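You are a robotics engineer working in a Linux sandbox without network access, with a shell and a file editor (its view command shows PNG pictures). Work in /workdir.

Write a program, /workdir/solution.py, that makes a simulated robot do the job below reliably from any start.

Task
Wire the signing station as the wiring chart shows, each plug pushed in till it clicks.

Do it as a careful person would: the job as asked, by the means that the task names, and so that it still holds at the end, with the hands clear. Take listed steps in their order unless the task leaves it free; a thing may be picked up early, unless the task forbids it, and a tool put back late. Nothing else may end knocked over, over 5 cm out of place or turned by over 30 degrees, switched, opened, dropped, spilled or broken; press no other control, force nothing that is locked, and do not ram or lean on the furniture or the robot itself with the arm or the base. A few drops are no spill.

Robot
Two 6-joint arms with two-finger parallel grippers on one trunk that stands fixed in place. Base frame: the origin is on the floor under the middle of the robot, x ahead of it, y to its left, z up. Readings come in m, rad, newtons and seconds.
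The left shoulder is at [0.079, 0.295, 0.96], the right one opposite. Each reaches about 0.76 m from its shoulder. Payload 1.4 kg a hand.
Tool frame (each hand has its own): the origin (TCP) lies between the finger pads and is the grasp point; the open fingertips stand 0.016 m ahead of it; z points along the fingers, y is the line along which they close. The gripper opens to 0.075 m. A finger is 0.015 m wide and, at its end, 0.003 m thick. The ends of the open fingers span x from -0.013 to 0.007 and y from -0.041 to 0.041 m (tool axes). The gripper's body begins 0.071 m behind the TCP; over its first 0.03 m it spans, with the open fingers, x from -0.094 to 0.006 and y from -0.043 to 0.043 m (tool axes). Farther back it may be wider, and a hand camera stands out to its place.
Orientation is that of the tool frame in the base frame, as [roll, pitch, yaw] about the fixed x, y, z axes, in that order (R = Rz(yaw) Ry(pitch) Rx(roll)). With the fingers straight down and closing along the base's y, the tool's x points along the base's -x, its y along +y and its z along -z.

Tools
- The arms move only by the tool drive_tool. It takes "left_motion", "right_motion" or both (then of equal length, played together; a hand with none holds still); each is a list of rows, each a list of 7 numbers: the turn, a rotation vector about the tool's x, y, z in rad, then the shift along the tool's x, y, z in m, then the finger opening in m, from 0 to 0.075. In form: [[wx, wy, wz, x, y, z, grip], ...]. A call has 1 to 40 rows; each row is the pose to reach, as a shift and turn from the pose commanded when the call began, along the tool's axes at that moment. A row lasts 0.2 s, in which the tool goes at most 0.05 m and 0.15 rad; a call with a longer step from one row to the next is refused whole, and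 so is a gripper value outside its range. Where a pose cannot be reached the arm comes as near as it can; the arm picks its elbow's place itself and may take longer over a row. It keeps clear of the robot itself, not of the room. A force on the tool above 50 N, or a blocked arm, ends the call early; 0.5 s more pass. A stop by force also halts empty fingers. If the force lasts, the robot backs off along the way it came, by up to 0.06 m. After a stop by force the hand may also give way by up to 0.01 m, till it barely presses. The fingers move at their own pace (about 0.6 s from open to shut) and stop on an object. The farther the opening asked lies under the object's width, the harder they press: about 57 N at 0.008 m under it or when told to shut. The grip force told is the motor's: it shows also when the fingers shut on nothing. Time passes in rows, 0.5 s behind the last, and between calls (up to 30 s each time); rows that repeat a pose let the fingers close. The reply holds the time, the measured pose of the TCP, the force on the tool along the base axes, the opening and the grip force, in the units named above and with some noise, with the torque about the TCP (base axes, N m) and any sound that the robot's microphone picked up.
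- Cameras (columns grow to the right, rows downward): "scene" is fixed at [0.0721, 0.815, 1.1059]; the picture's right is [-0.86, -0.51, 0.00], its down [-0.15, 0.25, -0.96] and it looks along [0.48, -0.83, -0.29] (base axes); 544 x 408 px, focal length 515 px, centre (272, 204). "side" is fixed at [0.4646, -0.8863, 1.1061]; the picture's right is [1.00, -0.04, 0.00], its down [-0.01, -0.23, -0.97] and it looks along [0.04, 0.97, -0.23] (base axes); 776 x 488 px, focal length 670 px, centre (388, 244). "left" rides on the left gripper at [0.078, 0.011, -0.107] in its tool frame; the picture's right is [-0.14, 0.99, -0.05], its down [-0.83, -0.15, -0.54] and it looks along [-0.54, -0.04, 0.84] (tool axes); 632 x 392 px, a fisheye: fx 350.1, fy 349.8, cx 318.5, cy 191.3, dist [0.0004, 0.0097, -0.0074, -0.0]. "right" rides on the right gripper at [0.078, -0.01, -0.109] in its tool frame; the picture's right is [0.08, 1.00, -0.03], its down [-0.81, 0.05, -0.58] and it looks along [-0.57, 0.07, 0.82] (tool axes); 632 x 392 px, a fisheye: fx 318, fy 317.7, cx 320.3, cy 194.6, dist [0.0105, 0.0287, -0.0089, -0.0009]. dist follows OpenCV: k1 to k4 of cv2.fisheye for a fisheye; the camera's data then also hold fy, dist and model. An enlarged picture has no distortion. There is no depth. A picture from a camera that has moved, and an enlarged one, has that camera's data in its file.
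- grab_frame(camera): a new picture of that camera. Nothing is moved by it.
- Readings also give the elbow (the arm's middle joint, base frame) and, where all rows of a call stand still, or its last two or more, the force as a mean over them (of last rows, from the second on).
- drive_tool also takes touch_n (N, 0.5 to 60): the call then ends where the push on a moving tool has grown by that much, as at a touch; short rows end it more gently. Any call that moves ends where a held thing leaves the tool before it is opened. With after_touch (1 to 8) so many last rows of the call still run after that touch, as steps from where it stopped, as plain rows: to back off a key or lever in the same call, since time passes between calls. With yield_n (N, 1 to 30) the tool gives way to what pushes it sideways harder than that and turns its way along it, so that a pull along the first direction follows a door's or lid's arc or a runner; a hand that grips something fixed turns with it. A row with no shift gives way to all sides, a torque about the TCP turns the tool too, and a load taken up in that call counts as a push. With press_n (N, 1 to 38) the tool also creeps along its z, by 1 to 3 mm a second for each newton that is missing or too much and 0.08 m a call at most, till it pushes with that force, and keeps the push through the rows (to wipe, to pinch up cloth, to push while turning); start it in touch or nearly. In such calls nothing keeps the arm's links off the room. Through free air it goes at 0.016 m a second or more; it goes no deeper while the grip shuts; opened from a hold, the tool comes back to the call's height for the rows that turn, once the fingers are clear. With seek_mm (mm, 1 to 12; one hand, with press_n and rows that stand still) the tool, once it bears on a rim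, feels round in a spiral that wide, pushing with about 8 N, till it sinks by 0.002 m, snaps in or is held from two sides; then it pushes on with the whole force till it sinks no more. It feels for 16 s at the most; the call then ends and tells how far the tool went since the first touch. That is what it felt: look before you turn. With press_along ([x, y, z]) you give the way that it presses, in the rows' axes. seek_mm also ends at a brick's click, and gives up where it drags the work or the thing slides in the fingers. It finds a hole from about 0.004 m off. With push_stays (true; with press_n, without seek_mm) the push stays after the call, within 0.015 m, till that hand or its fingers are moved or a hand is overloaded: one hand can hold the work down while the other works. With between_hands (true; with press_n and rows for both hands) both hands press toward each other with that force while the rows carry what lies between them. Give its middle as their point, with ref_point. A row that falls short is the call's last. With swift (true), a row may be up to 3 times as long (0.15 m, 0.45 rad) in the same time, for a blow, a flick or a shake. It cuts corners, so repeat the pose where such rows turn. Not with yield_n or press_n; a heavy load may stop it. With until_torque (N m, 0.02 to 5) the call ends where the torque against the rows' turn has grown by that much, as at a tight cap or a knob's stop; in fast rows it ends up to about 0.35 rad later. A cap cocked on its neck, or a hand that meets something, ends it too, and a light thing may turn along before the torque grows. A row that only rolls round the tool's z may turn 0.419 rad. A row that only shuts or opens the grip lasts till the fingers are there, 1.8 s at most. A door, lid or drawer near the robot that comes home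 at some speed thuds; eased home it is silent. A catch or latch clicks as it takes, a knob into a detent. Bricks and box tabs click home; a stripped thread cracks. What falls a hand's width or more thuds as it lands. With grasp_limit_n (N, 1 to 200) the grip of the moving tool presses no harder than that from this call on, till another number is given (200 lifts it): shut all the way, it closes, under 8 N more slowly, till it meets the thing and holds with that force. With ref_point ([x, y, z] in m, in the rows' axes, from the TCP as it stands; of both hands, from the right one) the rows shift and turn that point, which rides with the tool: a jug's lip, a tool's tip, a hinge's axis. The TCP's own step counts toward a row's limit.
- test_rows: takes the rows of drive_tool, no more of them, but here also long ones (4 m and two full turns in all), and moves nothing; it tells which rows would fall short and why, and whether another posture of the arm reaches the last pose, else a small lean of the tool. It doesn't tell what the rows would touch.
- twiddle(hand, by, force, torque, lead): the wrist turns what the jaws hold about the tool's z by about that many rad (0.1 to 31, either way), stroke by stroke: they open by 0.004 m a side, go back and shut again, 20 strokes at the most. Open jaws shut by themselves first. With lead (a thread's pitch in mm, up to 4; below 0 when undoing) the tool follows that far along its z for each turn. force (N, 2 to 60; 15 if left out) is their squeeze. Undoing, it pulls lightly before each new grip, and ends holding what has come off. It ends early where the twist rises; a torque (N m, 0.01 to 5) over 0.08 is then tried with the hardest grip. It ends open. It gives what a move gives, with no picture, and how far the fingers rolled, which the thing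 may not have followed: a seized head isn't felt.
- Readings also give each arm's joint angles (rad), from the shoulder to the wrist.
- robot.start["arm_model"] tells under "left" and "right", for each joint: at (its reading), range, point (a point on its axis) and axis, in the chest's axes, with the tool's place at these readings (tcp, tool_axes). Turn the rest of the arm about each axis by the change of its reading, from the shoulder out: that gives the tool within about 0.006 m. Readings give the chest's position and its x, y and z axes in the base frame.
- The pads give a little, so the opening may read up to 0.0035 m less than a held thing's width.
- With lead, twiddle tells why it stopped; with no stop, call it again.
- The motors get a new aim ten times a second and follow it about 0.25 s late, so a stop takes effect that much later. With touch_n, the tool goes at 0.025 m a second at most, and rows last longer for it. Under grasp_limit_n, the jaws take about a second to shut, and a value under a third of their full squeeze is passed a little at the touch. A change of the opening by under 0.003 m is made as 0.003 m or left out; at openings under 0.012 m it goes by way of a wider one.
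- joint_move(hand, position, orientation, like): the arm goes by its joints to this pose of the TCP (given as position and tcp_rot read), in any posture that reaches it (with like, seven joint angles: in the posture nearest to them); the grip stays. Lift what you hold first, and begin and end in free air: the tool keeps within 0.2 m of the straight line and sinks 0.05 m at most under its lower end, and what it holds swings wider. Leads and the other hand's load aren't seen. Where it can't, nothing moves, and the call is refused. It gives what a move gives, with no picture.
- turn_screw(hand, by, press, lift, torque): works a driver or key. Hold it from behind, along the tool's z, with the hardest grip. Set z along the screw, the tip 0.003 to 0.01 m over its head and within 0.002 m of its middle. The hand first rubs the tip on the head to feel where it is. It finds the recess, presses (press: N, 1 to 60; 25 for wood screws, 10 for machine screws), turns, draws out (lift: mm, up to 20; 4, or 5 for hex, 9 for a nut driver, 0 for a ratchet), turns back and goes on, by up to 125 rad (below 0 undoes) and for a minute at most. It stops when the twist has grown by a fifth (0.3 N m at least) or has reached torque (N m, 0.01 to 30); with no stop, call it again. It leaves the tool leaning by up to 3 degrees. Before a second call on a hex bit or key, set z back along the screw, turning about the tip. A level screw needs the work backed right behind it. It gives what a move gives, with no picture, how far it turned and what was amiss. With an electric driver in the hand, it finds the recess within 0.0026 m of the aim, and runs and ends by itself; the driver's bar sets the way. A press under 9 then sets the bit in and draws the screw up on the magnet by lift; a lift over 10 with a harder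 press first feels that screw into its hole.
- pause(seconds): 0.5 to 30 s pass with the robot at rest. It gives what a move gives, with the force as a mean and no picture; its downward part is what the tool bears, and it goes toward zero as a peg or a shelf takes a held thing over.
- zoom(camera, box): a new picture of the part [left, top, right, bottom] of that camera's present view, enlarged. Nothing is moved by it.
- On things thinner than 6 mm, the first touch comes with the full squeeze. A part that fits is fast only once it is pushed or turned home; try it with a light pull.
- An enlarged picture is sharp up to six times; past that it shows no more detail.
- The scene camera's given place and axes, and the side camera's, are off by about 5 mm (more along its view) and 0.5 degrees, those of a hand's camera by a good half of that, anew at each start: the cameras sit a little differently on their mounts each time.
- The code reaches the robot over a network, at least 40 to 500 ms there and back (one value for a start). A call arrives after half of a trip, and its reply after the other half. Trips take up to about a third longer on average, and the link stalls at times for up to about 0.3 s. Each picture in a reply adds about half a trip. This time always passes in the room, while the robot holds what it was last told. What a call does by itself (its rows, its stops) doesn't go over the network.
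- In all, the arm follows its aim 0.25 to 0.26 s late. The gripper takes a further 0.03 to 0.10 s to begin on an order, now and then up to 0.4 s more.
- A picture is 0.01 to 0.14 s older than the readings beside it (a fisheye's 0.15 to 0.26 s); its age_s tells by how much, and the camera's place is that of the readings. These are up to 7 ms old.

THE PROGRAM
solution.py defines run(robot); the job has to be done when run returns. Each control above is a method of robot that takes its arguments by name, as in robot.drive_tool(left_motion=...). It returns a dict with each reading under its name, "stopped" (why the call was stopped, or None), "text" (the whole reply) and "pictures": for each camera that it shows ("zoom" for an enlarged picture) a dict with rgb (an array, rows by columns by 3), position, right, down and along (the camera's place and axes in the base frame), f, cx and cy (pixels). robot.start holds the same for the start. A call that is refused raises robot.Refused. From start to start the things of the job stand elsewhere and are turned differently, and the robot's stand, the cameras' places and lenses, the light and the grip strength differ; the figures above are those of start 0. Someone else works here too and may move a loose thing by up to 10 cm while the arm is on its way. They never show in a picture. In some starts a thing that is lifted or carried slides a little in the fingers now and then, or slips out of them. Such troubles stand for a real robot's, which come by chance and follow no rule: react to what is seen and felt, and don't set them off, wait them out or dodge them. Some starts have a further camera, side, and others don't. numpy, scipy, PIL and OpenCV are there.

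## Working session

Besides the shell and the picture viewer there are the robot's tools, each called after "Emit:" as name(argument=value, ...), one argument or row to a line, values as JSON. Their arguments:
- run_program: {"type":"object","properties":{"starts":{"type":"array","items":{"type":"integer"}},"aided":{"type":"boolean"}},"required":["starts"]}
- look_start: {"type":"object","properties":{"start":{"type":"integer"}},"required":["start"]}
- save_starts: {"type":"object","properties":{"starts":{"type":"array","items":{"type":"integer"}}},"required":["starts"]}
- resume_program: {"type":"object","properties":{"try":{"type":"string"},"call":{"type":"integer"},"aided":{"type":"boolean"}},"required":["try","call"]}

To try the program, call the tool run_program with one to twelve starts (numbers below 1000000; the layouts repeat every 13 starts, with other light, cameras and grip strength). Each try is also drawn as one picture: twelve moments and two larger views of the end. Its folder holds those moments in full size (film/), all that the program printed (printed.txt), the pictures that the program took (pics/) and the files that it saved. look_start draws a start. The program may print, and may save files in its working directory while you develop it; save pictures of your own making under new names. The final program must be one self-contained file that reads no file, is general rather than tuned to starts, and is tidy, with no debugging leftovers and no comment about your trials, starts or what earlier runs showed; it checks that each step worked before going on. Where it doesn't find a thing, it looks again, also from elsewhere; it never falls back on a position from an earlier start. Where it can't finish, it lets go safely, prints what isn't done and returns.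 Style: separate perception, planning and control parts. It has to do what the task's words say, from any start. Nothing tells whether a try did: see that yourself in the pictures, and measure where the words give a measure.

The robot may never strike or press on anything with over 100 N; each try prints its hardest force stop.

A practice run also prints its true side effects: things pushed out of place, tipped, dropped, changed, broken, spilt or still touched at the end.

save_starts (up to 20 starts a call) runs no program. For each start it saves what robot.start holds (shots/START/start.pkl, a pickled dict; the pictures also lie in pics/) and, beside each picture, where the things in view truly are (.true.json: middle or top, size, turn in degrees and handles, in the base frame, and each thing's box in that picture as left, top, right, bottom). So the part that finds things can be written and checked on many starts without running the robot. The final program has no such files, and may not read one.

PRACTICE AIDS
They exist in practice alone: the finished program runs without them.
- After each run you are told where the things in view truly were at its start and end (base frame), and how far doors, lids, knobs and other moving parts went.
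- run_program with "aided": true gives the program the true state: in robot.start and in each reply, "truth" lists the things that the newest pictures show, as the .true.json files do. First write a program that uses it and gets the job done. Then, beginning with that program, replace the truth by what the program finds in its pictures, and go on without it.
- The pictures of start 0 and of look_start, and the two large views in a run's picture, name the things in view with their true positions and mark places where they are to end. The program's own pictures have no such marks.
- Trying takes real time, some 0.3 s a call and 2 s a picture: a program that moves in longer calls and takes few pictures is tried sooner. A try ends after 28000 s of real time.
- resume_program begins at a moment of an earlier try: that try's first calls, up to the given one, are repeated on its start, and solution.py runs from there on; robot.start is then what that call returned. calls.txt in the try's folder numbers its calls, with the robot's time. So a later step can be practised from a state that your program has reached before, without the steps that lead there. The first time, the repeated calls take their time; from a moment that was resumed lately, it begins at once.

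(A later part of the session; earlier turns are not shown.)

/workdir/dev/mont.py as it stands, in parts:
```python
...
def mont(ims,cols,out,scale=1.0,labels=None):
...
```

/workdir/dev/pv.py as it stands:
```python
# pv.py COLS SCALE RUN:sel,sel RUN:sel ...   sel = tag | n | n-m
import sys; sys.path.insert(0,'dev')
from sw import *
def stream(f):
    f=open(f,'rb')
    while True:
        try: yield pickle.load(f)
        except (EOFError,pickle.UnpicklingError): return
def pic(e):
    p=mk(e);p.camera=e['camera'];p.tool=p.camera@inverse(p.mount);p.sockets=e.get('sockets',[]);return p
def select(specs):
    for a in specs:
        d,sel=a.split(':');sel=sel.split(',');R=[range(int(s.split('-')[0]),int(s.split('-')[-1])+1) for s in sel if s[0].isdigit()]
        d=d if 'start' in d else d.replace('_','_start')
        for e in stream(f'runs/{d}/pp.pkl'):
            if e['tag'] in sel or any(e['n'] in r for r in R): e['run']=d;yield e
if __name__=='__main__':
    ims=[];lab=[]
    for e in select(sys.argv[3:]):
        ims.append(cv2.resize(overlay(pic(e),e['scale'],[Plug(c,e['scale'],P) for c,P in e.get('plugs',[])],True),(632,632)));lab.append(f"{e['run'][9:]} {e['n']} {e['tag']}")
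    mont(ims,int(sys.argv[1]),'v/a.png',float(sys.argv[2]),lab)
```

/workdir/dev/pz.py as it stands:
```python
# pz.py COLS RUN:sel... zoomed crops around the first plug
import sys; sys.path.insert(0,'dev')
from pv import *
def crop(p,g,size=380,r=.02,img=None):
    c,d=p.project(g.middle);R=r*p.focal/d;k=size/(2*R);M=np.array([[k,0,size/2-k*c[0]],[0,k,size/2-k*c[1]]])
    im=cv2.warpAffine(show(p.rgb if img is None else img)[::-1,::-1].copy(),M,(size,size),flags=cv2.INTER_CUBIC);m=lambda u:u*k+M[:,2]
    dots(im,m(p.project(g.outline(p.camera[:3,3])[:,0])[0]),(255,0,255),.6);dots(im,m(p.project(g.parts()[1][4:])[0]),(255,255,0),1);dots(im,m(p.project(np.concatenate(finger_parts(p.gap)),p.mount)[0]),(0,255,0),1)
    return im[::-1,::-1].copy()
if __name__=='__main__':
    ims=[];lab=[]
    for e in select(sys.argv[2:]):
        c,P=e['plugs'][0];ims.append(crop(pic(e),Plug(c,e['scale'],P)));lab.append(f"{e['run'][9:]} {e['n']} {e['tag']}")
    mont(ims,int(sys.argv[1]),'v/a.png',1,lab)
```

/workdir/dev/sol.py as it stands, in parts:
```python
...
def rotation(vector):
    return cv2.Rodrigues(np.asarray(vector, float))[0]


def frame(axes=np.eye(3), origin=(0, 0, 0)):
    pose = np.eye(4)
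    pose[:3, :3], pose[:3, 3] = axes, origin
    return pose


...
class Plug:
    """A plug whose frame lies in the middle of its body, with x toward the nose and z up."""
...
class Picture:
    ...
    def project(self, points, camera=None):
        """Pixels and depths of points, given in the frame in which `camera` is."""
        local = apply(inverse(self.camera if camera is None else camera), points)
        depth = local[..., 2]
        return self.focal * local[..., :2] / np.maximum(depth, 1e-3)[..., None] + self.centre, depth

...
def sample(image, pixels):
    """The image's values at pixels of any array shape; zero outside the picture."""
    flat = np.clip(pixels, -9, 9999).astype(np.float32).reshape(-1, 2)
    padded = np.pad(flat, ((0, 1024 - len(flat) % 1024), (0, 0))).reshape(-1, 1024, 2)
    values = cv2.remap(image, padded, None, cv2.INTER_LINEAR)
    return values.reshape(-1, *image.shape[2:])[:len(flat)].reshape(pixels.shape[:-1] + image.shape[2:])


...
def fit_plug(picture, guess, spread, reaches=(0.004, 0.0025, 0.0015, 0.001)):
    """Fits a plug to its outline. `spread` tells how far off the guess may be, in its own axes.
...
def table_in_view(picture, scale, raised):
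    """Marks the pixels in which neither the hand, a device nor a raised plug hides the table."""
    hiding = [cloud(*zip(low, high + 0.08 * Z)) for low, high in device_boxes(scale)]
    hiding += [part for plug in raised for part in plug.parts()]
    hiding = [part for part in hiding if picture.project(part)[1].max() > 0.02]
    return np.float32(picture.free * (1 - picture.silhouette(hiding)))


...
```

Emit:
run_program(
  starts=[200,201,202,203,204,205,206,207,208,209,210,211],
)

```text
start 200: the program ran to its end; ended at 936 s after 447 calls; force stops 0; side effects: none; picture: runs/030_start200/film.png
truly, at the start (base frame, m): white lead middle [0.441, 0.166, 0.751]; white plug middle [0.46, -0.005, 0.754], turned -116.0 degrees; white plug middle [0.544, 0.257, 0.754], turned -109.0 degrees; yellow lead middle [0.337, 0.107, 0.752]; yellow plug middle [0.362, 0.023, 0.755], turned -145.0 degrees; yellow plug middle [0.414, 0.084, 0.755], turned -136.0 degrees; red lead middle [0.253, -0.175, 0.751]; red plug middle [0.443, -0.092, 0.754], turned -104.0 degrees; red plug middle [0.262, -0.369, 0.754], turned -130.0 degrees; blue lead middle [0.349, -0.242, 0.752]; blue plug middle [0.422, -0.291, 0.756], turned -163.0 degrees; blue plug middle [0.339, -0.325, 0.756], turned -145.0 degrees
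truly, at the end (base frame, m): white lead middle [0.453, 0.079, 0.765]; white plug middle [0.494, -0.089, 0.788], turned -103.0 degrees; white plug middle [0.561, 0.193, 0.788], turned -103.0 degrees; yellow lead middle [0.448, 0.025, 0.781]; yellow plug middle [0.506, -0.042, 0.788], turned -103.0 degrees; yellow plug middle [0.53, 0.062, 0.788], turned -103.0 degrees; red lead middle [0.34, -0.239, 0.764]; red plug middle [0.483, -0.136, 0.787], turned -104.0 degrees; red plug middle [0.418, -0.413, 0.788], turned -103.0 degrees; blue lead middle [0.39, -0.222, 0.78]; blue plug middle [0.474, -0.185, 0.788], turned -103.0 degrees; blue plug middle [0.448, -0.293, 0.787], turned -103.0 degrees
All plugs have clicked home.

start 201: the program ran to its end; ended at 1007 s after 509 calls; force stops 0; side effects: none; picture: runs/030_start201/film.png
truly, at the start (base frame, m): white lead middle [0.214, 0.268, 0.736]; white plug middle [0.334, 0.157, 0.739], turned -62.0 degrees; white plug middle [0.304, 0.38, 0.739], turned -128.0 degrees; yellow lead middle [0.339, 0.271, 0.737]; yellow plug middle [0.427, 0.252, 0.74], turned -72.0 degrees; yellow plug middle [0.387, 0.291, 0.74], turned -121.0 degrees; red lead middle [0.323, -0.101, 0.736]; red plug middle [0.39, 0.048, 0.739], turned -79.0 degrees; red plug middle [0.492, -0.182, 0.739], turned -77.0 degrees; blue lead middle [0.369, -0.073, 0.737]; blue plug middle [0.413, -0.001, 0.741], turned -83.0 degrees; blue plug middle [0.465, -0.109, 0.741], turned -79.0 degrees; cream cleaner middle [0.477, 0.645, 0.841], turned -36.0 degrees
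truly, at the end (base frame, m): white lead middle [0.348, 0.268, 0.748]; white plug middle [0.485, 0.147, 0.773], turned -82.0 degrees; white plug middle [0.444, 0.434, 0.774], turned -81.0 degrees; yellow lead middle [0.423, 0.267, 0.773]; yellow plug middle [0.463, 0.301, 0.774], turned -83.0 degrees; yellow plug middle [0.477, 0.198, 0.774], turned -85.0 degrees; red lead middle [0.396, -0.058, 0.749]; red plug middle [0.492, 0.098, 0.773], turned -82.0 degrees; red plug middle [0.532, -0.183, 0.773], turned -82.0 degrees; blue lead middle [0.436, -0.018, 0.765]; blue plug middle [0.501, 0.048, 0.774], turned -82.0 degrees; blue plug middle [0.516, -0.061, 0.774], turned -81.0 degrees; cream cleaner middle [0.477, 0.645, 0.841], turned -36.0 degrees
All plugs have clicked home.

start 202: the program ran to its end; ended at 880 s after 431 calls; force stops 0; side effects: none; picture: runs/030_start202/film.png
truly, at the start (base frame, m): white lead middle [0.322, 0.366, 0.747]; white plug middle [0.341, 0.182, 0.75], turned -113.0 degrees; white plug middle [0.483, 0.413, 0.75], turned -151.0 degrees; yellow lead middle [0.356, 0.306, 0.747]; yellow plug middle [0.397, 0.238, 0.75], turned -105.0 degrees; yellow plug middle [0.448, 0.327, 0.75], turned -108.0 degrees; red lead middle [0.307, -0.072, 0.747]; red plug middle [0.402, 0.119, 0.75], turned -61.0 degrees; red plug middle [0.415, -0.158, 0.75], turned -47.0 degrees; blue lead middle [0.351, 0.026, 0.748]; blue plug middle [0.443, 0.037, 0.751], turned -121.0 degrees; blue plug middle [0.384, -0.059, 0.751], turned -120.0 degrees
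truly, at the end (base frame, m): white lead middle [0.374, 0.285, 0.759]; white plug middle [0.507, 0.158, 0.783], turned -84.0 degrees; white plug middle [0.478, 0.447, 0.783], turned -84.0 degrees; yellow lead middle [0.426, 0.252, 0.777]; yellow plug middle [0.502, 0.205, 0.783], turned -84.0 degrees; yellow plug middle [0.491, 0.313, 0.783], turned -84.0 degrees; red lead middle [0.409, -0.039, 0.759]; red plug middle [0.512, 0.11, 0.783], turned -84.0 degrees; red plug middle [0.54, -0.173, 0.783], turned -84.0 degrees; blue lead middle [0.452, -0.001, 0.775]; blue plug middle [0.518, 0.062, 0.782], turned -84.0 degrees; blue plug middle [0.529, -0.05, 0.783], turned -84.0 degrees
All plugs have clicked home.

start 203: the program ran to its end; ended at 819 s after 421 calls; force stops 0; side effects: none; picture: runs/030_start203/film.png
truly, at the start (base frame, m): white lead middle [0.271, 0.193, 0.746]; white plug middle [0.437, 0.104, 0.748], turned -100.0 degrees; white plug middle [0.35, 0.34, 0.748], turned -73.0 degrees; yellow lead middle [0.37, 0.151, 0.746]; yellow plug middle [0.419, 0.057, 0.749], turned -123.0 degrees; yellow plug middle [0.449, 0.204, 0.749], turned -98.0 degrees; red lead middle [0.261, -0.156, 0.745]; red plug middle [0.319, -0.013, 0.748], turned -76.0 degrees; red plug middle [0.44, -0.217, 0.748], turned -73.0 degrees; blue lead middle [0.361, -0.124, 0.746]; blue plug middle [0.446, -0.074, 0.75], turned -93.0 degrees; blue plug middle [0.418, -0.194, 0.75], turned -99.0 degrees
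truly, at the end (base frame, m): white lead middle [0.373, 0.173, 0.757]; white plug middle [0.497, 0.043, 0.781], turned -86.0 degrees; white plug middle [0.476, 0.333, 0.781], turned -85.0 degrees; yellow lead middle [0.418, 0.141, 0.773]; yellow plug middle [0.493, 0.091, 0.781], turned -86.0 degrees; yellow plug middle [0.485, 0.198, 0.781], turned -86.0 degrees; red lead middle [0.394, -0.153, 0.757]; red plug middle [0.5, -0.005, 0.781], turned -86.0 degrees; red plug middle [0.52, -0.288, 0.78], turned -86.0 degrees; blue lead middle [0.436, -0.114, 0.774]; blue plug middle [0.505, -0.053, 0.781], turned -86.0 degrees; blue plug middle [0.512, -0.165, 0.781], turned -86.0 degrees
All plugs have clicked home.

start 204: the program ran to its end; ended at 825 s after 445 calls; force stops 0; side effects: none; picture: runs/030_start204/film.png
truly, at the start (base frame, m): white lead middle [0.317, 0.118, 0.744]; white plug middle [0.383, -0.064, 0.747], turned -98.0 degrees; white plug middle [0.452, 0.302, 0.747], turned -73.0 degrees; yellow lead middle [0.371, 0.04, 0.745]; yellow plug middle [0.465, 0.008, 0.748], turned -96.0 degrees; yellow plug middle [0.42, 0.07, 0.748], turned -99.0 degrees; red lead middle [0.217, -0.223, 0.744]; red plug middle [0.351, -0.131, 0.747], turned -106.0 degrees; red plug middle [0.321, -0.378, 0.747], turned -118.0 degrees; blue lead middle [0.314, -0.204, 0.745]; blue plug middle [0.386, -0.166, 0.749], turned -106.0 degrees; blue plug middle [0.383, -0.276, 0.749], turned -111.0 degrees
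truly, at the end (base frame, m): white lead middle [0.376, 0.096, 0.756]; white plug middle [0.476, -0.06, 0.78], turned -95.0 degrees; white plug middle [0.507, 0.23, 0.779], turned -96.0 degrees; yellow lead middle [0.418, 0.051, 0.772]; yellow plug middle [0.482, -0.012, 0.78], turned -96.0 degrees; yellow plug middle [0.492, 0.096, 0.779], turned -96.0 degrees; red lead middle [0.343, -0.242, 0.756]; red plug middle [0.472, -0.107, 0.779], turned -96.0 degrees; red plug middle [0.442, -0.389, 0.779], turned -96.0 degrees; blue lead middle [0.391, -0.204, 0.772]; blue plug middle [0.469, -0.154, 0.78], turned -96.0 degrees; blue plug middle [0.457, -0.267, 0.78], turned -95.0 degrees
All plugs have clicked home.

start 205: the program ran to its end; ended at 817 s after 442 calls; force stops 0; side effects: none; picture: runs/030_start205/film.png
truly, at the start (base frame, m): white lead middle [0.276, 0.16, 0.741]; white plug middle [0.412, 0.004, 0.744], turned -106.0 degrees; white plug middle [0.378, 0.267, 0.744], turned -115.0 degrees; yellow lead middle [0.279, 0.123, 0.742]; yellow plug middle [0.362, 0.09, 0.745], turned -85.0 degrees; yellow plug middle [0.331, 0.203, 0.745], turned -60.0 degrees; red lead middle [0.245, -0.234, 0.741]; red plug middle [0.304, -0.076, 0.744], turned -114.0 degrees; red plug middle [0.381, -0.426, 0.744], turned -120.0 degrees; blue lead middle [0.336, -0.21, 0.742]; blue plug middle [0.404, -0.177, 0.746], turned -119.0 degrees; blue plug middle [0.407, -0.242, 0.746], turned -64.0 degrees
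truly, at the end (base frame, m): white lead middle [0.362, 0.111, 0.753]; white plug middle [0.48, -0.032, 0.777], turned -90.0 degrees; white plug middle [0.479, 0.259, 0.778], turned -90.0 degrees; yellow lead middle [0.408, 0.069, 0.77]; yellow plug middle [0.479, 0.017, 0.778], turned -90.0 degrees; yellow plug middle [0.479, 0.124, 0.778], turned -90.0 degrees; red lead middle [0.363, -0.232, 0.753]; red plug middle [0.48, -0.08, 0.777], turned -90.0 degrees; red plug middle [0.48, -0.364, 0.777], turned -90.0 degrees; blue lead middle [0.409, -0.188, 0.768]; blue plug middle [0.482, -0.13, 0.778], turned -90.0 degrees; blue plug middle [0.482, -0.242, 0.778], turned -89.0 degrees
All plugs have clicked home.

start 206: the program ran to its end; ended at 871 s after 514 calls; force stops 0; side effects: none; picture: runs/030_start206/film.png
truly, at the start (base frame, m): white lead middle [0.224, 0.285, 0.735]; white plug middle [0.321, 0.134, 0.738], turned -86.0 degrees; white plug middle [0.352, 0.381, 0.738], turned -123.0 degrees; yellow lead middle [0.331, 0.277, 0.735]; yellow plug middle [0.399, 0.243, 0.739], turned -85.0 degrees; yellow plug middle [0.41, 0.33, 0.739], turned -74.0 degrees; red lead middle [0.275, -0.13, 0.735]; red plug middle [0.35, 0.028, 0.738], turned -76.0 degrees; red plug middle [0.427, -0.241, 0.738], turned -61.0 degrees; blue lead middle [0.365, -0.085, 0.736]; blue plug middle [0.398, 0.01, 0.74], turned -48.0 degrees; blue plug middle [0.434, -0.076, 0.74], turned -24.0 degrees; wiring chart middle [0.715, 0.211, 0.893], turned -74.0 degrees
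truly, at the end (base frame, m): white lead middle [0.308, 0.28, 0.747]; white plug middle [0.449, 0.159, 0.773], turned -81.0 degrees; white plug middle [0.402, 0.444, 0.773], turned -79.0 degrees; yellow lead middle [0.362, 0.247, 0.764]; yellow plug middle [0.441, 0.209, 0.773], turned -81.0 degrees; yellow plug middle [0.424, 0.311, 0.773], turned -80.0 degrees; red lead middle [0.364, -0.04, 0.747]; red plug middle [0.458, 0.109, 0.773], turned -80.0 degrees; red plug middle [0.504, -0.17, 0.773], turned -80.0 degrees; blue lead middle [0.404, -0.007, 0.763]; blue plug middle [0.468, 0.059, 0.773], turned -80.0 degrees; blue plug middle [0.486, -0.049, 0.773], turned -80.0 degrees; water jug middle [0.637, -0.384, 0.837], turned -152.0 degrees
All plugs have clicked home.

start 207: the program ran to its end; ended at 950 s after 458 calls; force stops 0; side effects: none; picture: runs/030_start207/film.png
truly, at the start (base frame, m): white lead middle [0.296, 0.126, 0.741]; white plug middle [0.451, 0.019, 0.743], turned -68.0 degrees; white plug middle [0.379, 0.277, 0.743], turned -64.0 degrees; yellow lead middle [0.358, 0.144, 0.741]; yellow plug middle [0.425, 0.115, 0.744], turned -68.0 degrees; yellow plug middle [0.429, 0.199, 0.744], turned -85.0 degrees; red lead middle [0.304, -0.139, 0.741]; red plug middle [0.415, -0.018, 0.743], turned -101.0 degrees; red plug middle [0.442, -0.269, 0.743], turned -95.0 degrees; blue lead middle [0.361, -0.167, 0.741]; blue plug middle [0.374, -0.089, 0.745], turned -53.0 degrees; blue plug middle [0.461, -0.152, 0.745], turned -63.0 degrees
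truly, at the end (base frame, m): white lead middle [0.392, 0.185, 0.752]; white plug middle [0.521, 0.036, 0.775], turned -84.0 degrees; white plug middle [0.492, 0.326, 0.776], turned -84.0 degrees; yellow lead middle [0.441, 0.13, 0.77]; yellow plug middle [0.516, 0.083, 0.776], turned -84.0 degrees; yellow plug middle [0.505, 0.192, 0.776], turned -84.0 degrees; red lead middle [0.422, -0.165, 0.752]; red plug middle [0.525, -0.011, 0.775], turned -83.0 degrees; red plug middle [0.554, -0.294, 0.775], turned -85.0 degrees; blue lead middle [0.466, -0.123, 0.768]; blue plug middle [0.532, -0.057, 0.776], turned -84.0 degrees; blue plug middle [0.543, -0.171, 0.776], turned -85.0 degrees
All plugs have clicked home.

start 208: the program ran to its end; ended at 1098 s after 920 calls; force stops 0; side effects: none; picture: runs/030_start208/film.png
truly, at the start (base frame, m): white lead middle [0.279, 0.134, 0.741]; white plug middle [0.427, 0.01, 0.743], turned -74.0 degrees; white plug middle [0.336, 0.352, 0.743], turned -42.0 degrees; yellow lead middle [0.377, 0.261, 0.741]; yellow plug middle [0.427, 0.188, 0.744], turned -107.0 degrees; yellow plug middle [0.465, 0.301, 0.744], turned -97.0 degrees; red lead middle [0.358, -0.11, 0.74]; red plug middle [0.407, 0.068, 0.743], turned -65.0 degrees; red plug middle [0.525, -0.189, 0.743], turned -65.0 degrees; blue lead middle [0.413, -0.105, 0.741]; blue plug middle [0.449, -0.012, 0.745], turned -52.0 degrees; blue plug middle [0.496, -0.116, 0.745], turned -49.0 degrees
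truly, at the end (base frame, m): white lead middle [0.409, 0.208, 0.75]; white plug middle [0.533, 0.091, 0.743], turned -57.0 degrees; white plug middle [0.477, 0.405, 0.776], turned -77.0 degrees; yellow lead middle [0.445, 0.206, 0.769]; yellow plug middle [0.526, 0.168, 0.777], turned -78.0 degrees; yellow plug middle [0.504, 0.273, 0.776], turned -78.0 degrees; red lead middle [0.461, -0.082, 0.751]; red plug middle [0.545, 0.073, 0.776], turned -78.0 degrees; red plug middle [0.602, -0.205, 0.776], turned -79.0 degrees; blue lead middle [0.497, -0.044, 0.768]; blue plug middle [0.557, 0.026, 0.776], turned -77.0 degrees; blue plug middle [0.579, -0.084, 0.777], turned -78.0 degrees
Not done: the white plug in socket 4 from the left. Last setback: the plug cannot be reached.

start 209: the program ran to its end; ended at 992 s after 532 calls; force stops 0; side effects: none; picture: runs/030_start209/film.png
truly, at the start (base frame, m): white lead middle [0.256, 0.164, 0.744]; white plug middle [0.417, 0.097, 0.747], turned -89.0 degrees; white plug middle [0.32, 0.322, 0.747], turned -73.0 degrees; yellow lead middle [0.395, 0.175, 0.745]; yellow plug middle [0.467, 0.181, 0.748], turned -34.0 degrees; yellow plug middle [0.444, 0.231, 0.748], turned -86.0 degrees; red lead middle [0.31, -0.232, 0.745]; red plug middle [0.367, -0.066, 0.748], turned -79.0 degrees; red plug middle [0.451, -0.286, 0.747], turned -39.0 degrees; blue lead middle [0.337, -0.089, 0.745]; blue plug middle [0.429, -0.057, 0.749], turned -110.0 degrees; blue plug middle [0.376, -0.178, 0.749], turned -128.0 degrees
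truly, at the end (base frame, m): white lead middle [0.362, 0.169, 0.755]; white plug middle [0.493, 0.057, 0.78], turned -81.0 degrees; white plug middle [0.445, 0.344, 0.78], turned -80.0 degrees; yellow lead middle [0.407, 0.147, 0.772]; yellow plug middle [0.486, 0.104, 0.78], turned -80.0 degrees; yellow plug middle [0.467, 0.211, 0.78], turned -81.0 degrees; red lead middle [0.411, -0.153, 0.756]; red plug middle [0.501, 0.011, 0.78], turned -81.0 degrees; red plug middle [0.548, -0.27, 0.779], turned -80.0 degrees; blue lead middle [0.448, -0.105, 0.773]; blue plug middle [0.511, -0.036, 0.78], turned -80.0 degrees; blue plug middle [0.529, -0.148, 0.78], turned -82.0 degrees; tumbler middle [0.514, 0.541, 0.788], turned 145.0 degrees
All plugs have clicked home.

start 210: the program ran to its end; ended at 821 s after 472 calls; force stops 0; side effects: none; picture: runs/030_start210/film.png
truly, at the start (base frame, m): white lead middle [0.317, 0.133, 0.752]; white plug middle [0.322, -0.052, 0.755], turned -142.0 degrees; white plug middle [0.447, 0.152, 0.755], turned -143.0 degrees; yellow lead middle [0.362, 0.066, 0.752]; yellow plug middle [0.388, -0.006, 0.755], turned -114.0 degrees; yellow plug middle [0.429, 0.04, 0.755], turned -161.0 degrees; red lead middle [0.262, -0.211, 0.752]; red plug middle [0.429, -0.128, 0.755], turned -105.0 degrees; red plug middle [0.318, -0.387, 0.755], turned -130.0 degrees; blue lead middle [0.376, -0.232, 0.753]; blue plug middle [0.456, -0.243, 0.756], turned -136.0 degrees; blue plug middle [0.403, -0.324, 0.756], turned -147.0 degrees; tumbler middle [0.645, -0.429, 0.796], turned 89.0 degrees
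truly, at the end (base frame, m): white lead middle [0.406, 0.061, 0.762]; white plug middle [0.475, -0.106, 0.786], turned -102.0 degrees; white plug middle [0.535, 0.18, 0.787], turned -102.0 degrees; yellow lead middle [0.428, 0.008, 0.779]; yellow plug middle [0.484, -0.06, 0.787], turned -101.0 degrees; yellow plug middle [0.507, 0.048, 0.787], turned -102.0 degrees; red lead middle [0.323, -0.269, 0.763]; red plug middle [0.465, -0.151, 0.787], turned -102.0 degrees; red plug middle [0.406, -0.43, 0.787], turned -102.0 degrees; blue lead middle [0.375, -0.24, 0.779]; blue plug middle [0.457, -0.197, 0.787], turned -102.0 degrees; blue plug middle [0.433, -0.31, 0.787], turned -101.0 degrees
All plugs have clicked home.

start 211: the program ran to its end; ended at 848 s after 487 calls; force stops 0; side effects: none; picture: runs/030_start211/film.png
truly, at the start (base frame, m): white lead middle [0.287, 0.313, 0.739]; white plug middle [0.444, 0.196, 0.742], turned -87.0 degrees; white plug middle [0.374, 0.437, 0.742], turned -92.0 degrees; yellow lead middle [0.349, 0.331, 0.739]; yellow plug middle [0.423, 0.301, 0.742], turned -72.0 degrees; yellow plug middle [0.416, 0.397, 0.742], turned -71.0 degrees; red lead middle [0.431, 0.01, 0.739]; red plug middle [0.54, 0.151, 0.742], turned -132.0 degrees; red plug middle [0.504, -0.141, 0.742], turned -66.0 degrees; blue lead middle [0.457, -0.015, 0.741]; blue plug middle [0.523, 0.022, 0.743], turned -104.0 degrees; blue plug middle [0.536, -0.031, 0.743], turned -63.0 degrees; toilet cleaner bottle middle [0.681, -0.33, 0.87], turned -167.0 degrees
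truly, at the end (base frame, m): white lead middle [0.386, 0.298, 0.75]; white plug middle [0.533, 0.185, 0.775], turned -76.0 degrees; white plug middle [0.463, 0.466, 0.775], turned -75.0 degrees; yellow lead middle [0.439, 0.268, 0.768]; yellow plug middle [0.521, 0.234, 0.776], turned -76.0 degrees; yellow plug middle [0.496, 0.336, 0.776], turned -76.0 degrees; red lead middle [0.463, -0.031, 0.751]; red plug middle [0.546, 0.137, 0.776], turned -76.0 degrees; red plug middle [0.614, -0.138, 0.776], turned -75.0 degrees; blue lead middle [0.501, 0.017, 0.767]; blue plug middle [0.559, 0.089, 0.776], turned -76.0 degrees; blue plug middle [0.586, -0.018, 0.776], turned -76.0 degrees; tumbler middle [0.392, 0.667, 0.782], turned 18.0 degrees
All plugs have clicked home.
```

```bash
cd /workdir && export OMP_NUM_THREADS=1 OPENBLAS_NUM_THREADS=1; python dev/sm.py runs/030_* 2>&1 | cut -c1-300 | grep -v '^S[0-9]' | grep -e '==' -e '<' -e SHIFT -e '!' ; python dev/sm.py -a runs/030_start208 | cut -c1-400; grep -e SURVEY runs/030_start208/dbg.txt | head -8 | cut -c1-330
```

```text
== runs/030_start200
== runs/030_start201
211 SHIFT yellow 1 l p8.0 c1.7 [-0.078 0.106] [-0.085 0.156] (20.2) s sS1:1 
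229 SHIFT yellow 1 l p8.0 c1.7 [-0.083 0.104] [-0.085 0.154] (20.2) s sS1:1 
247 SHIFT yellow 1 l p4.0 c1.8 [-0.085 0.108] [-0.085 0.158] (20.3)S5:2 S6:2 
442 SHIFT yellow 1 l p8.0 c0.9 [-0.088 0.11 ] [-0.085 0.16 ] (2.1) s sS1:1 
== runs/030_start202
366 SHIFT white 0 l p8.0 c-0.5 [-0.021 0.275] [-0.085 0.315] (2.6) s sS0:1 
== runs/030_start203
== runs/030_start204
210 WIRE yellow 2 r p2.0 c2.5 tttd(-1.1)h !222:{'stopped': 'stopped in row 5 (right hand): the held thing !  <222:stopped in row 5 (right hand): the hel>  s sS2:1 
== runs/030_start205
== runs/030_start206
 <7:calibration> S2:2 S3:2 
445 SHIFT white 0 l p8.0 c-1.7 [-0.116 0.276] [-0.085 0.315] (17.3) s sS0:1 
== runs/030_start207
182 SHIFT red 4 r p8.0 c1.6 [-0.1 0.05] [-0.085 -0.02 ] (1.9)S2:2 S1:2 
== runs/030_start208
250 WIRE blue 5 l p8.0 c-0.8 ttt !257:{'left hand out of reach, approached as far as the arm can'!  <257:the arm does not reach>  !258:{'left hand out of reach, approached as far as the arm can'!  s sS5:1 
342 WIRE red 7 r p8.0 c-0.8 ttd(-0.7)h5 snap@s0 h s0.0S3:1 S3:1 S3:1 S3:1 S3:0  <381:the plug is not found on the table>  s sS3:1 S3:1 S3:1 S3:1 S3:0  <394:the plug is not found on the table>  s sS3:1 S3:1 S3:1 S3:0 S3:1  <407:the plug is not found on the table> S0:1 S0:1 S0:1 S0:1 S0:2 r24
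446 SHIFT white 0 r p2.7 c3.5 [-0.34 -0.055] [-0.105 0.015] (0.0) <451:the fingers have not closed on the lea>  s sS0:1 S0:1 S0:1 S0:1 S0:1 
468 WIRE white 0 l p8.0 c-0.8 tttd(-0.7)h10 snap@s0 h s0.1 s sS3:1 r50 <563:the plug cannot be reached>  s sS3:0 S3:0 S3:0 S3:0 S3:1 r50 <632:the plug cannot be reached>  s sS3:0 S3:0 S3:0 S3:0 S3:1 r50 <701:the plug cannot be reached>  s sS3:0 S3:0 S3:0 S3:1 r50 <768:the plug cannot be reached>  s 
== runs/030_start209
163 SHIFT yellow 2 l p8.0 c-0.5 [-0.022 0.153] [-0.085 0.103] (2.2) s sS2:2 S1:2 
253 SHIFT red 4 l p7.1 c3.0 [-0.133 -0.12 ] [-0.085 -0.05 ] (2.7)S5:2  s sS4:2 
275 SHIFT red 4 l p3.2 c5.6 [-0.096 -0.091] [-0.085 -0.031] (2.7)S5:2  s sS4:2 
297 SHIFT red 4 l p3.7 c4.1 [-0.098 -0.084] [-0.085 -0.024] (2.7)S5:2 
312 SHIFT blue 5 r p3.1 c5.7 [-0.07 -0.055] [-0.085 -0.121] (1.6) s sS5:2 
462 SHIFT red 4 r p8.0 c2.5 [-0.085 -0.16 ] [-0.115 -0.04 ] (2.5) s sS4:1 
== runs/030_start210
377 SHIFT red 7 r p8.0 c-1.7 [-0.157 -0.332] [-0.085 -0.307] (15.7) s sS7:1 
== runs/030_start211
306 SHIFT red 4 l p2.5 c6.9 [-0.024 -0.015] [-0.115 -0.025] (1.3) s sS4:2 
422 SHIFT white 0 l p8.0 c-1.7 [-0.184 0.322] [-0.085 0.315] (16.9) s sS0:1 
== runs/030_start208
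S2:2 S1:2 
141 WIRE yellow 1 l p8.0 c-0.8 ttd(-0.8)h5 snap@s0 h s-0.1S2:1 
172 WIRE yellow 2 l p8.0 c-0.8 ttd(-0.8)h7 snap@s0 h s-0.2S5:2 S6:2 
210 WIRE blue 6 r p8.0 c-0.8 ttd(-0.6)h8 snap@w1 h s0.3S5:1 
250 WIRE blue 5 l p8.0 c-0.8 ttt !257:{'left hand out of reach, approached as far as the arm can'!  <257:the arm does not reach>  !258:{'left hand out of reach, approached as far as the arm can'!  s sS5:1 
264 WIRE blue 5 r p8.0 c-0.8 ttd(-0.6)h5 snap@s0 h s-0.4S4:2 
296 WIRE red 4 l p2.7 c1.5 t4dd(-0.7)h9 snap@s0 h s-0.3S7:1 
342 WIRE red 7 r p8.0 c-0.8 ttd(-0.7)h5 snap@s0 h s0.0S3:1 S3:1 S3:1 S3:1 S3:0  <381:the plug is not found on the table>  s sS3:1 S3:1 S3:1 S3:1 S3:0  <394:the plug is not found on the table>  s sS3:1 S3:1 S3:1 S3:0 S3:1  <407:the plug is not found on the table> S0:1 S0:1 S0:1 S0:1 S0:2 r24
446 SHIFT white 0 r p2.7 c3.5 [-0.34 -0.055] [-0.105 0.015] (0.0) <451:the fingers have not closed on the lea>  s sS0:1 S0:1 S0:1 S0:1 S0:1 
468 WIRE white 0 l p8.0 c-0.8 tttd(-0.7)h10 snap@s0 h s0.1 s sS3:1 r50 <563:the plug cannot be reached>  s sS3:0 S3:0 S3:0 S3:0 S3:1 r50 <632:the plug cannot be reached>  s sS3:0 S3:0 S3:0 S3:0 S3:1 r50 <701:the plug cannot be reached>  s sS3:0 S3:0 S3:0 S3:1 r50 <768:the plug cannot be reached>  s sS3:0 S3:0 S3:0 S3:1 r50 <833:the plug cannot be reached>  s sS3:0 S3:0 S3:1 r50 <898:the plug canno
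[138] SURVEY 2 2 {0: [-0.138, 0.303, 0.713], 4: [-0.087, -0.031, 0.147], 1: [-0.089, 0.189, -0.818], 2: [-0.135, 0.154, -0.231], 5: [-0.167, -0.103, 0.418]}
[140] SURVEY 1 2 {0: [-0.138, 0.303, 0.712], 4: [-0.087, -0.031, 0.145], 1: [-0.089, 0.189, -0.821], 2: [-0.136, 0.154, -0.232], 5: [-0.168, -0.103, 0.418]}
[171] SURVEY 2 1 {4: [-0.086, -0.032, 0.143], 2: [-0.089, 0.056, -0.616], 5: [-0.167, -0.103, 0.446], 6: [-0.11, -0.212, 0.44]}
[207] SURVEY 5 2 {4: [-0.086, -0.031, 0.169], 7: [-0.146, -0.346, -0.252], 5: [-0.166, -0.103, 0.456], 6: [-0.109, -0.212, 0.439]}
[209] SURVEY 6 2 {4: [-0.086, -0.031, 0.17], 7: [-0.146, -0.347, -0.25], 5: [-0.166, -0.103, 0.457], 6: [-0.109, -0.213, 0.445]}
[249] SURVEY 5 1 {3: [-0.022, -0.001, 0.702], 4: [-0.087, -0.03, 0.135], 7: [-0.147, -0.346, -0.25], 5: [-0.156, -0.074, 0.844]}
[262] SURVEY 5 1 {3: [-0.022, -0.002, 0.701], 4: [-0.087, -0.031, 0.13], 7: [-0.147, -0.346, -0.251], 5: [-0.153, -0.075, 1.029]}
[294] SURVEY 4 2 {4: [-0.086, -0.03, 0.146], 7: [-0.146, -0.346, -0.251]}
```

```bash
cd /workdir && export OMP_NUM_THREADS=1 OPENBLAS_NUM_THREADS=1; grep -e SURVEY runs/030_start201/dbg.txt | head -4 | cut -c1-330; A=$(grep SURVEY runs/030_start208/dbg.txt | head -4 | sed 's/^\[\([0-9]*\)\].*/\1/' | paste -sd,); B=$(grep SURVEY runs/030_start201/dbg.txt | sed -n '1p;4p' | sed 's/^\[\([0-9]*\)\].*/\1/' | paste -sd,); python dev/pv.py 3 0.8 030_208:$A 030_201:$B
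```

```text
[138] SURVEY 2 2 {0: [-0.119, 0.341, -0.54], 3: [-0.094, 0.105, -0.251], 4: [-0.166, 0.013, 0.606], 1: [-0.119, 0.186, 1.152], 2: [-0.077, 0.199, -0.141], 5: [-0.116, -0.118, -0.17]}
[140] SURVEY 3 2 {0: [-0.119, 0.341, -0.574], 3: [-0.094, 0.105, -0.261], 4: [-0.167, 0.013, 0.593], 1: [-0.077, 0.2, -0.14], 2: [-0.119, 0.186, 1.158], 5: [-0.117, -0.118, -0.162]}
[173] SURVEY 2 2 {0: [-0.118, 0.339, -0.079], 4: [-0.166, 0.013, 0.607], 1: [-0.119, 0.187, 1.16], 2: [-0.077, 0.2, -0.142], 5: [-0.116, -0.119, -0.16]}
[208] SURVEY 1 1 {0: [-0.118, 0.338, 0.01], 4: [-0.167, 0.013, 0.589], 1: [-0.078, 0.106, 2.071], 5: [-0.116, -0.119, -0.155]}
```

View /workdir/v/a.png

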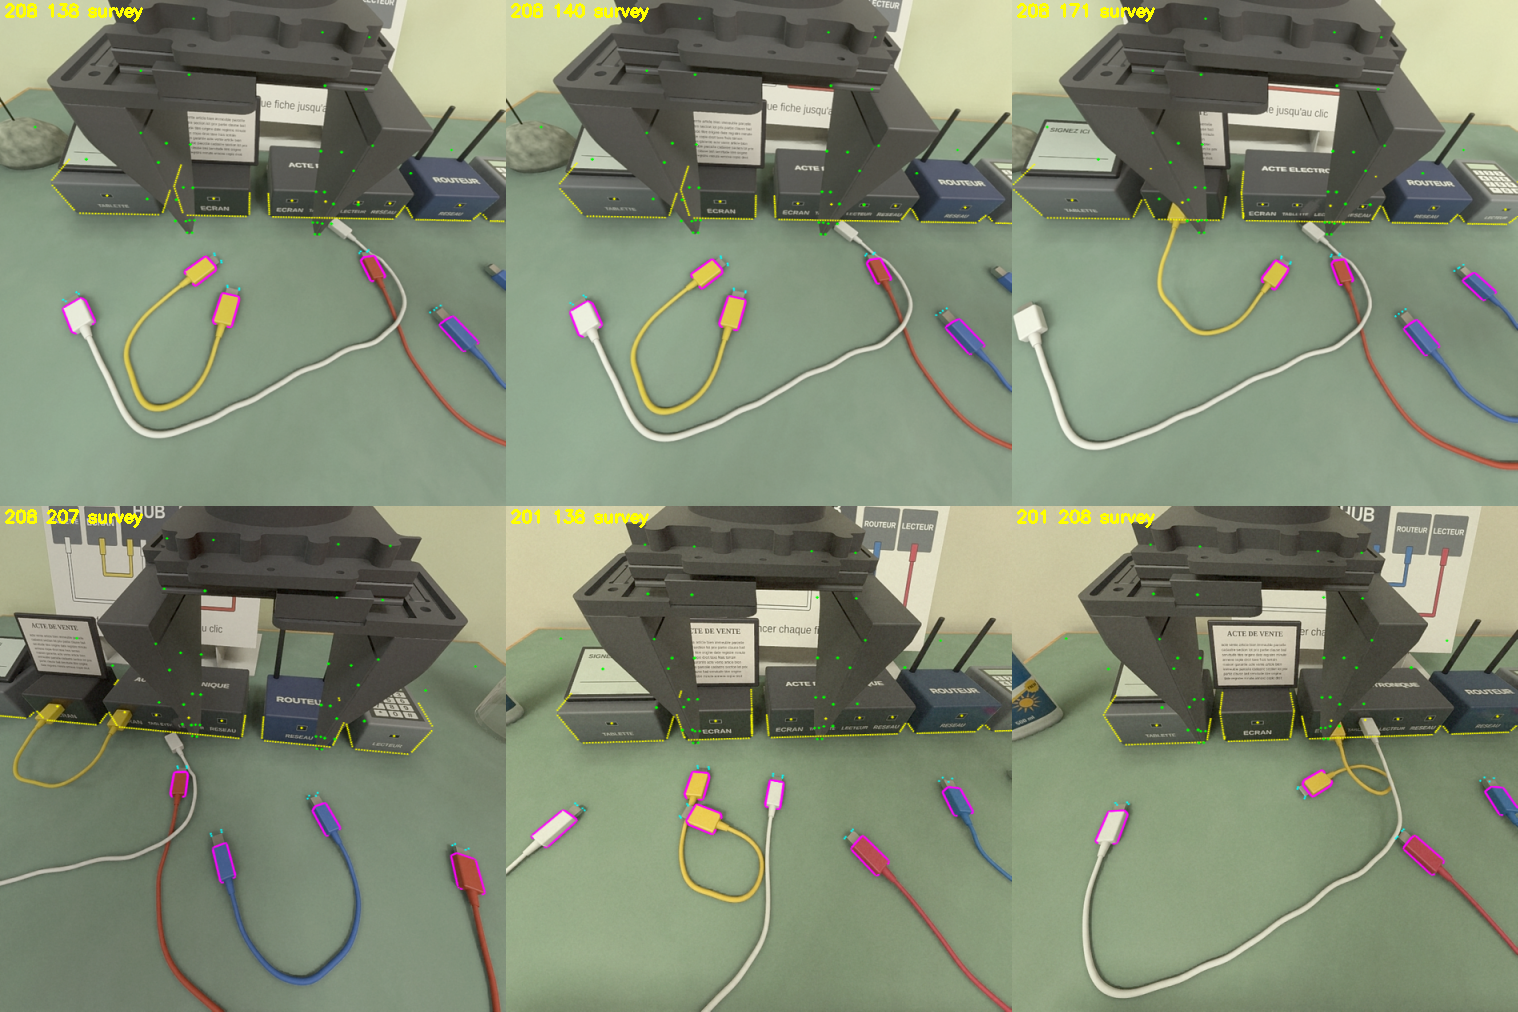

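```bash
cd /workdir && export OMP_NUM_THREADS=1 OPENBLAS_NUM_THREADS=1; grep SURVEY runs/030_start208/dbg.txt | sed -n '10,14p;29p;35,36p' | cut -c1-150; cat > /tmp/w.py <<'E'
import sys; sys.path.insert(0,'dev')
from pz import *
ims=[];lab=[]
E=[e for e in select(['030_208:survey'])]
for e in [E[i] for i in (0,2,3,5,9,34)]:
    p=pic(e);g=Plug('white',e['scale'],frame(rotation(.7*Z),(-.022,-.001,.005)))
    f=fit_plug(p,g,(0.004, 0.004, 0.001, 0.04, 0.04, 0.15))[1]
    seen=table_in_view(p,e['scale'],[Plug(c,e['scale'],P) for c,P in e['seated'].values()])
    u=p.project(g.middle+.005*Z)[0];print(e['n'],p.table_colour,sample(p.rgb,u[None]),sample(p.balanced,u[None]),f)
    ims.append(np.vstack([crop(p,g,250,.04),crop(p,g,250,.04,img=255*np.dstack([p.colours['white'],p.colours['white'],1-seen]))]));lab.append(f"{e['n']} {f:.2f}")
mont(ims,len(ims),'v/b.png',1,lab)
E
python /tmp/w.py; A=$(grep SURVEY runs/030_start208/dbg.txt | sed -n '29p;35p' | sed 's/^\[\([0-9]*\)\].*/\1/' | paste -sd,); python dev/pv.py 2 1 030_208:$A
```

```text
[373] SURVEY 3 1 {0: [-0.138, 0.303, 0.733]}
[375] SURVEY 3 1 {0: [-0.137, 0.302, 0.719]}
[377] SURVEY 3 1 {0: [-0.138, 0.303, 0.736]}
[379] SURVEY 3 1 {0: [-0.136, 0.302, 0.725]}
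[381] SURVEY 3 0 {}
[418] SURVEY 0 2 {0: [-0.34, -0.055, 1.572], 3: [-0.023, -0.004, -2.771]}
[512] SURVEY 3 1 {3: [-0.34, 0.034, 1.573]}
[569] SURVEY 3 0 {}
19 [111.822 133.545 106.85 ] [[79.459 92.886 73.938]] [[0.567 0.696 0.555]] 0.0
47 [118.946 141.596 113.66 ] [[84.281 99.953 79.391]] [[0.576 0.714 0.569]] 0.0
61 [104.053 124.664  99.062] [[72.682 85.15  67.682]] [[0.556 0.681 0.545]] 0.0
92 [ 98.852 114.771  92.09 ] [[145.42  141.161 122.679]] [[1.174 1.223 1.065]] 1.0
140 [110.039 130.853 104.814] [[189.566 188.566 169.109]] [[1.381 1.445 1.293]] 0.5769230769230769
414 [113.364 135.267 108.008] [[178.93  176.695 156.055]] [[1.259 1.303 1.154]] 0.648936170212766
```

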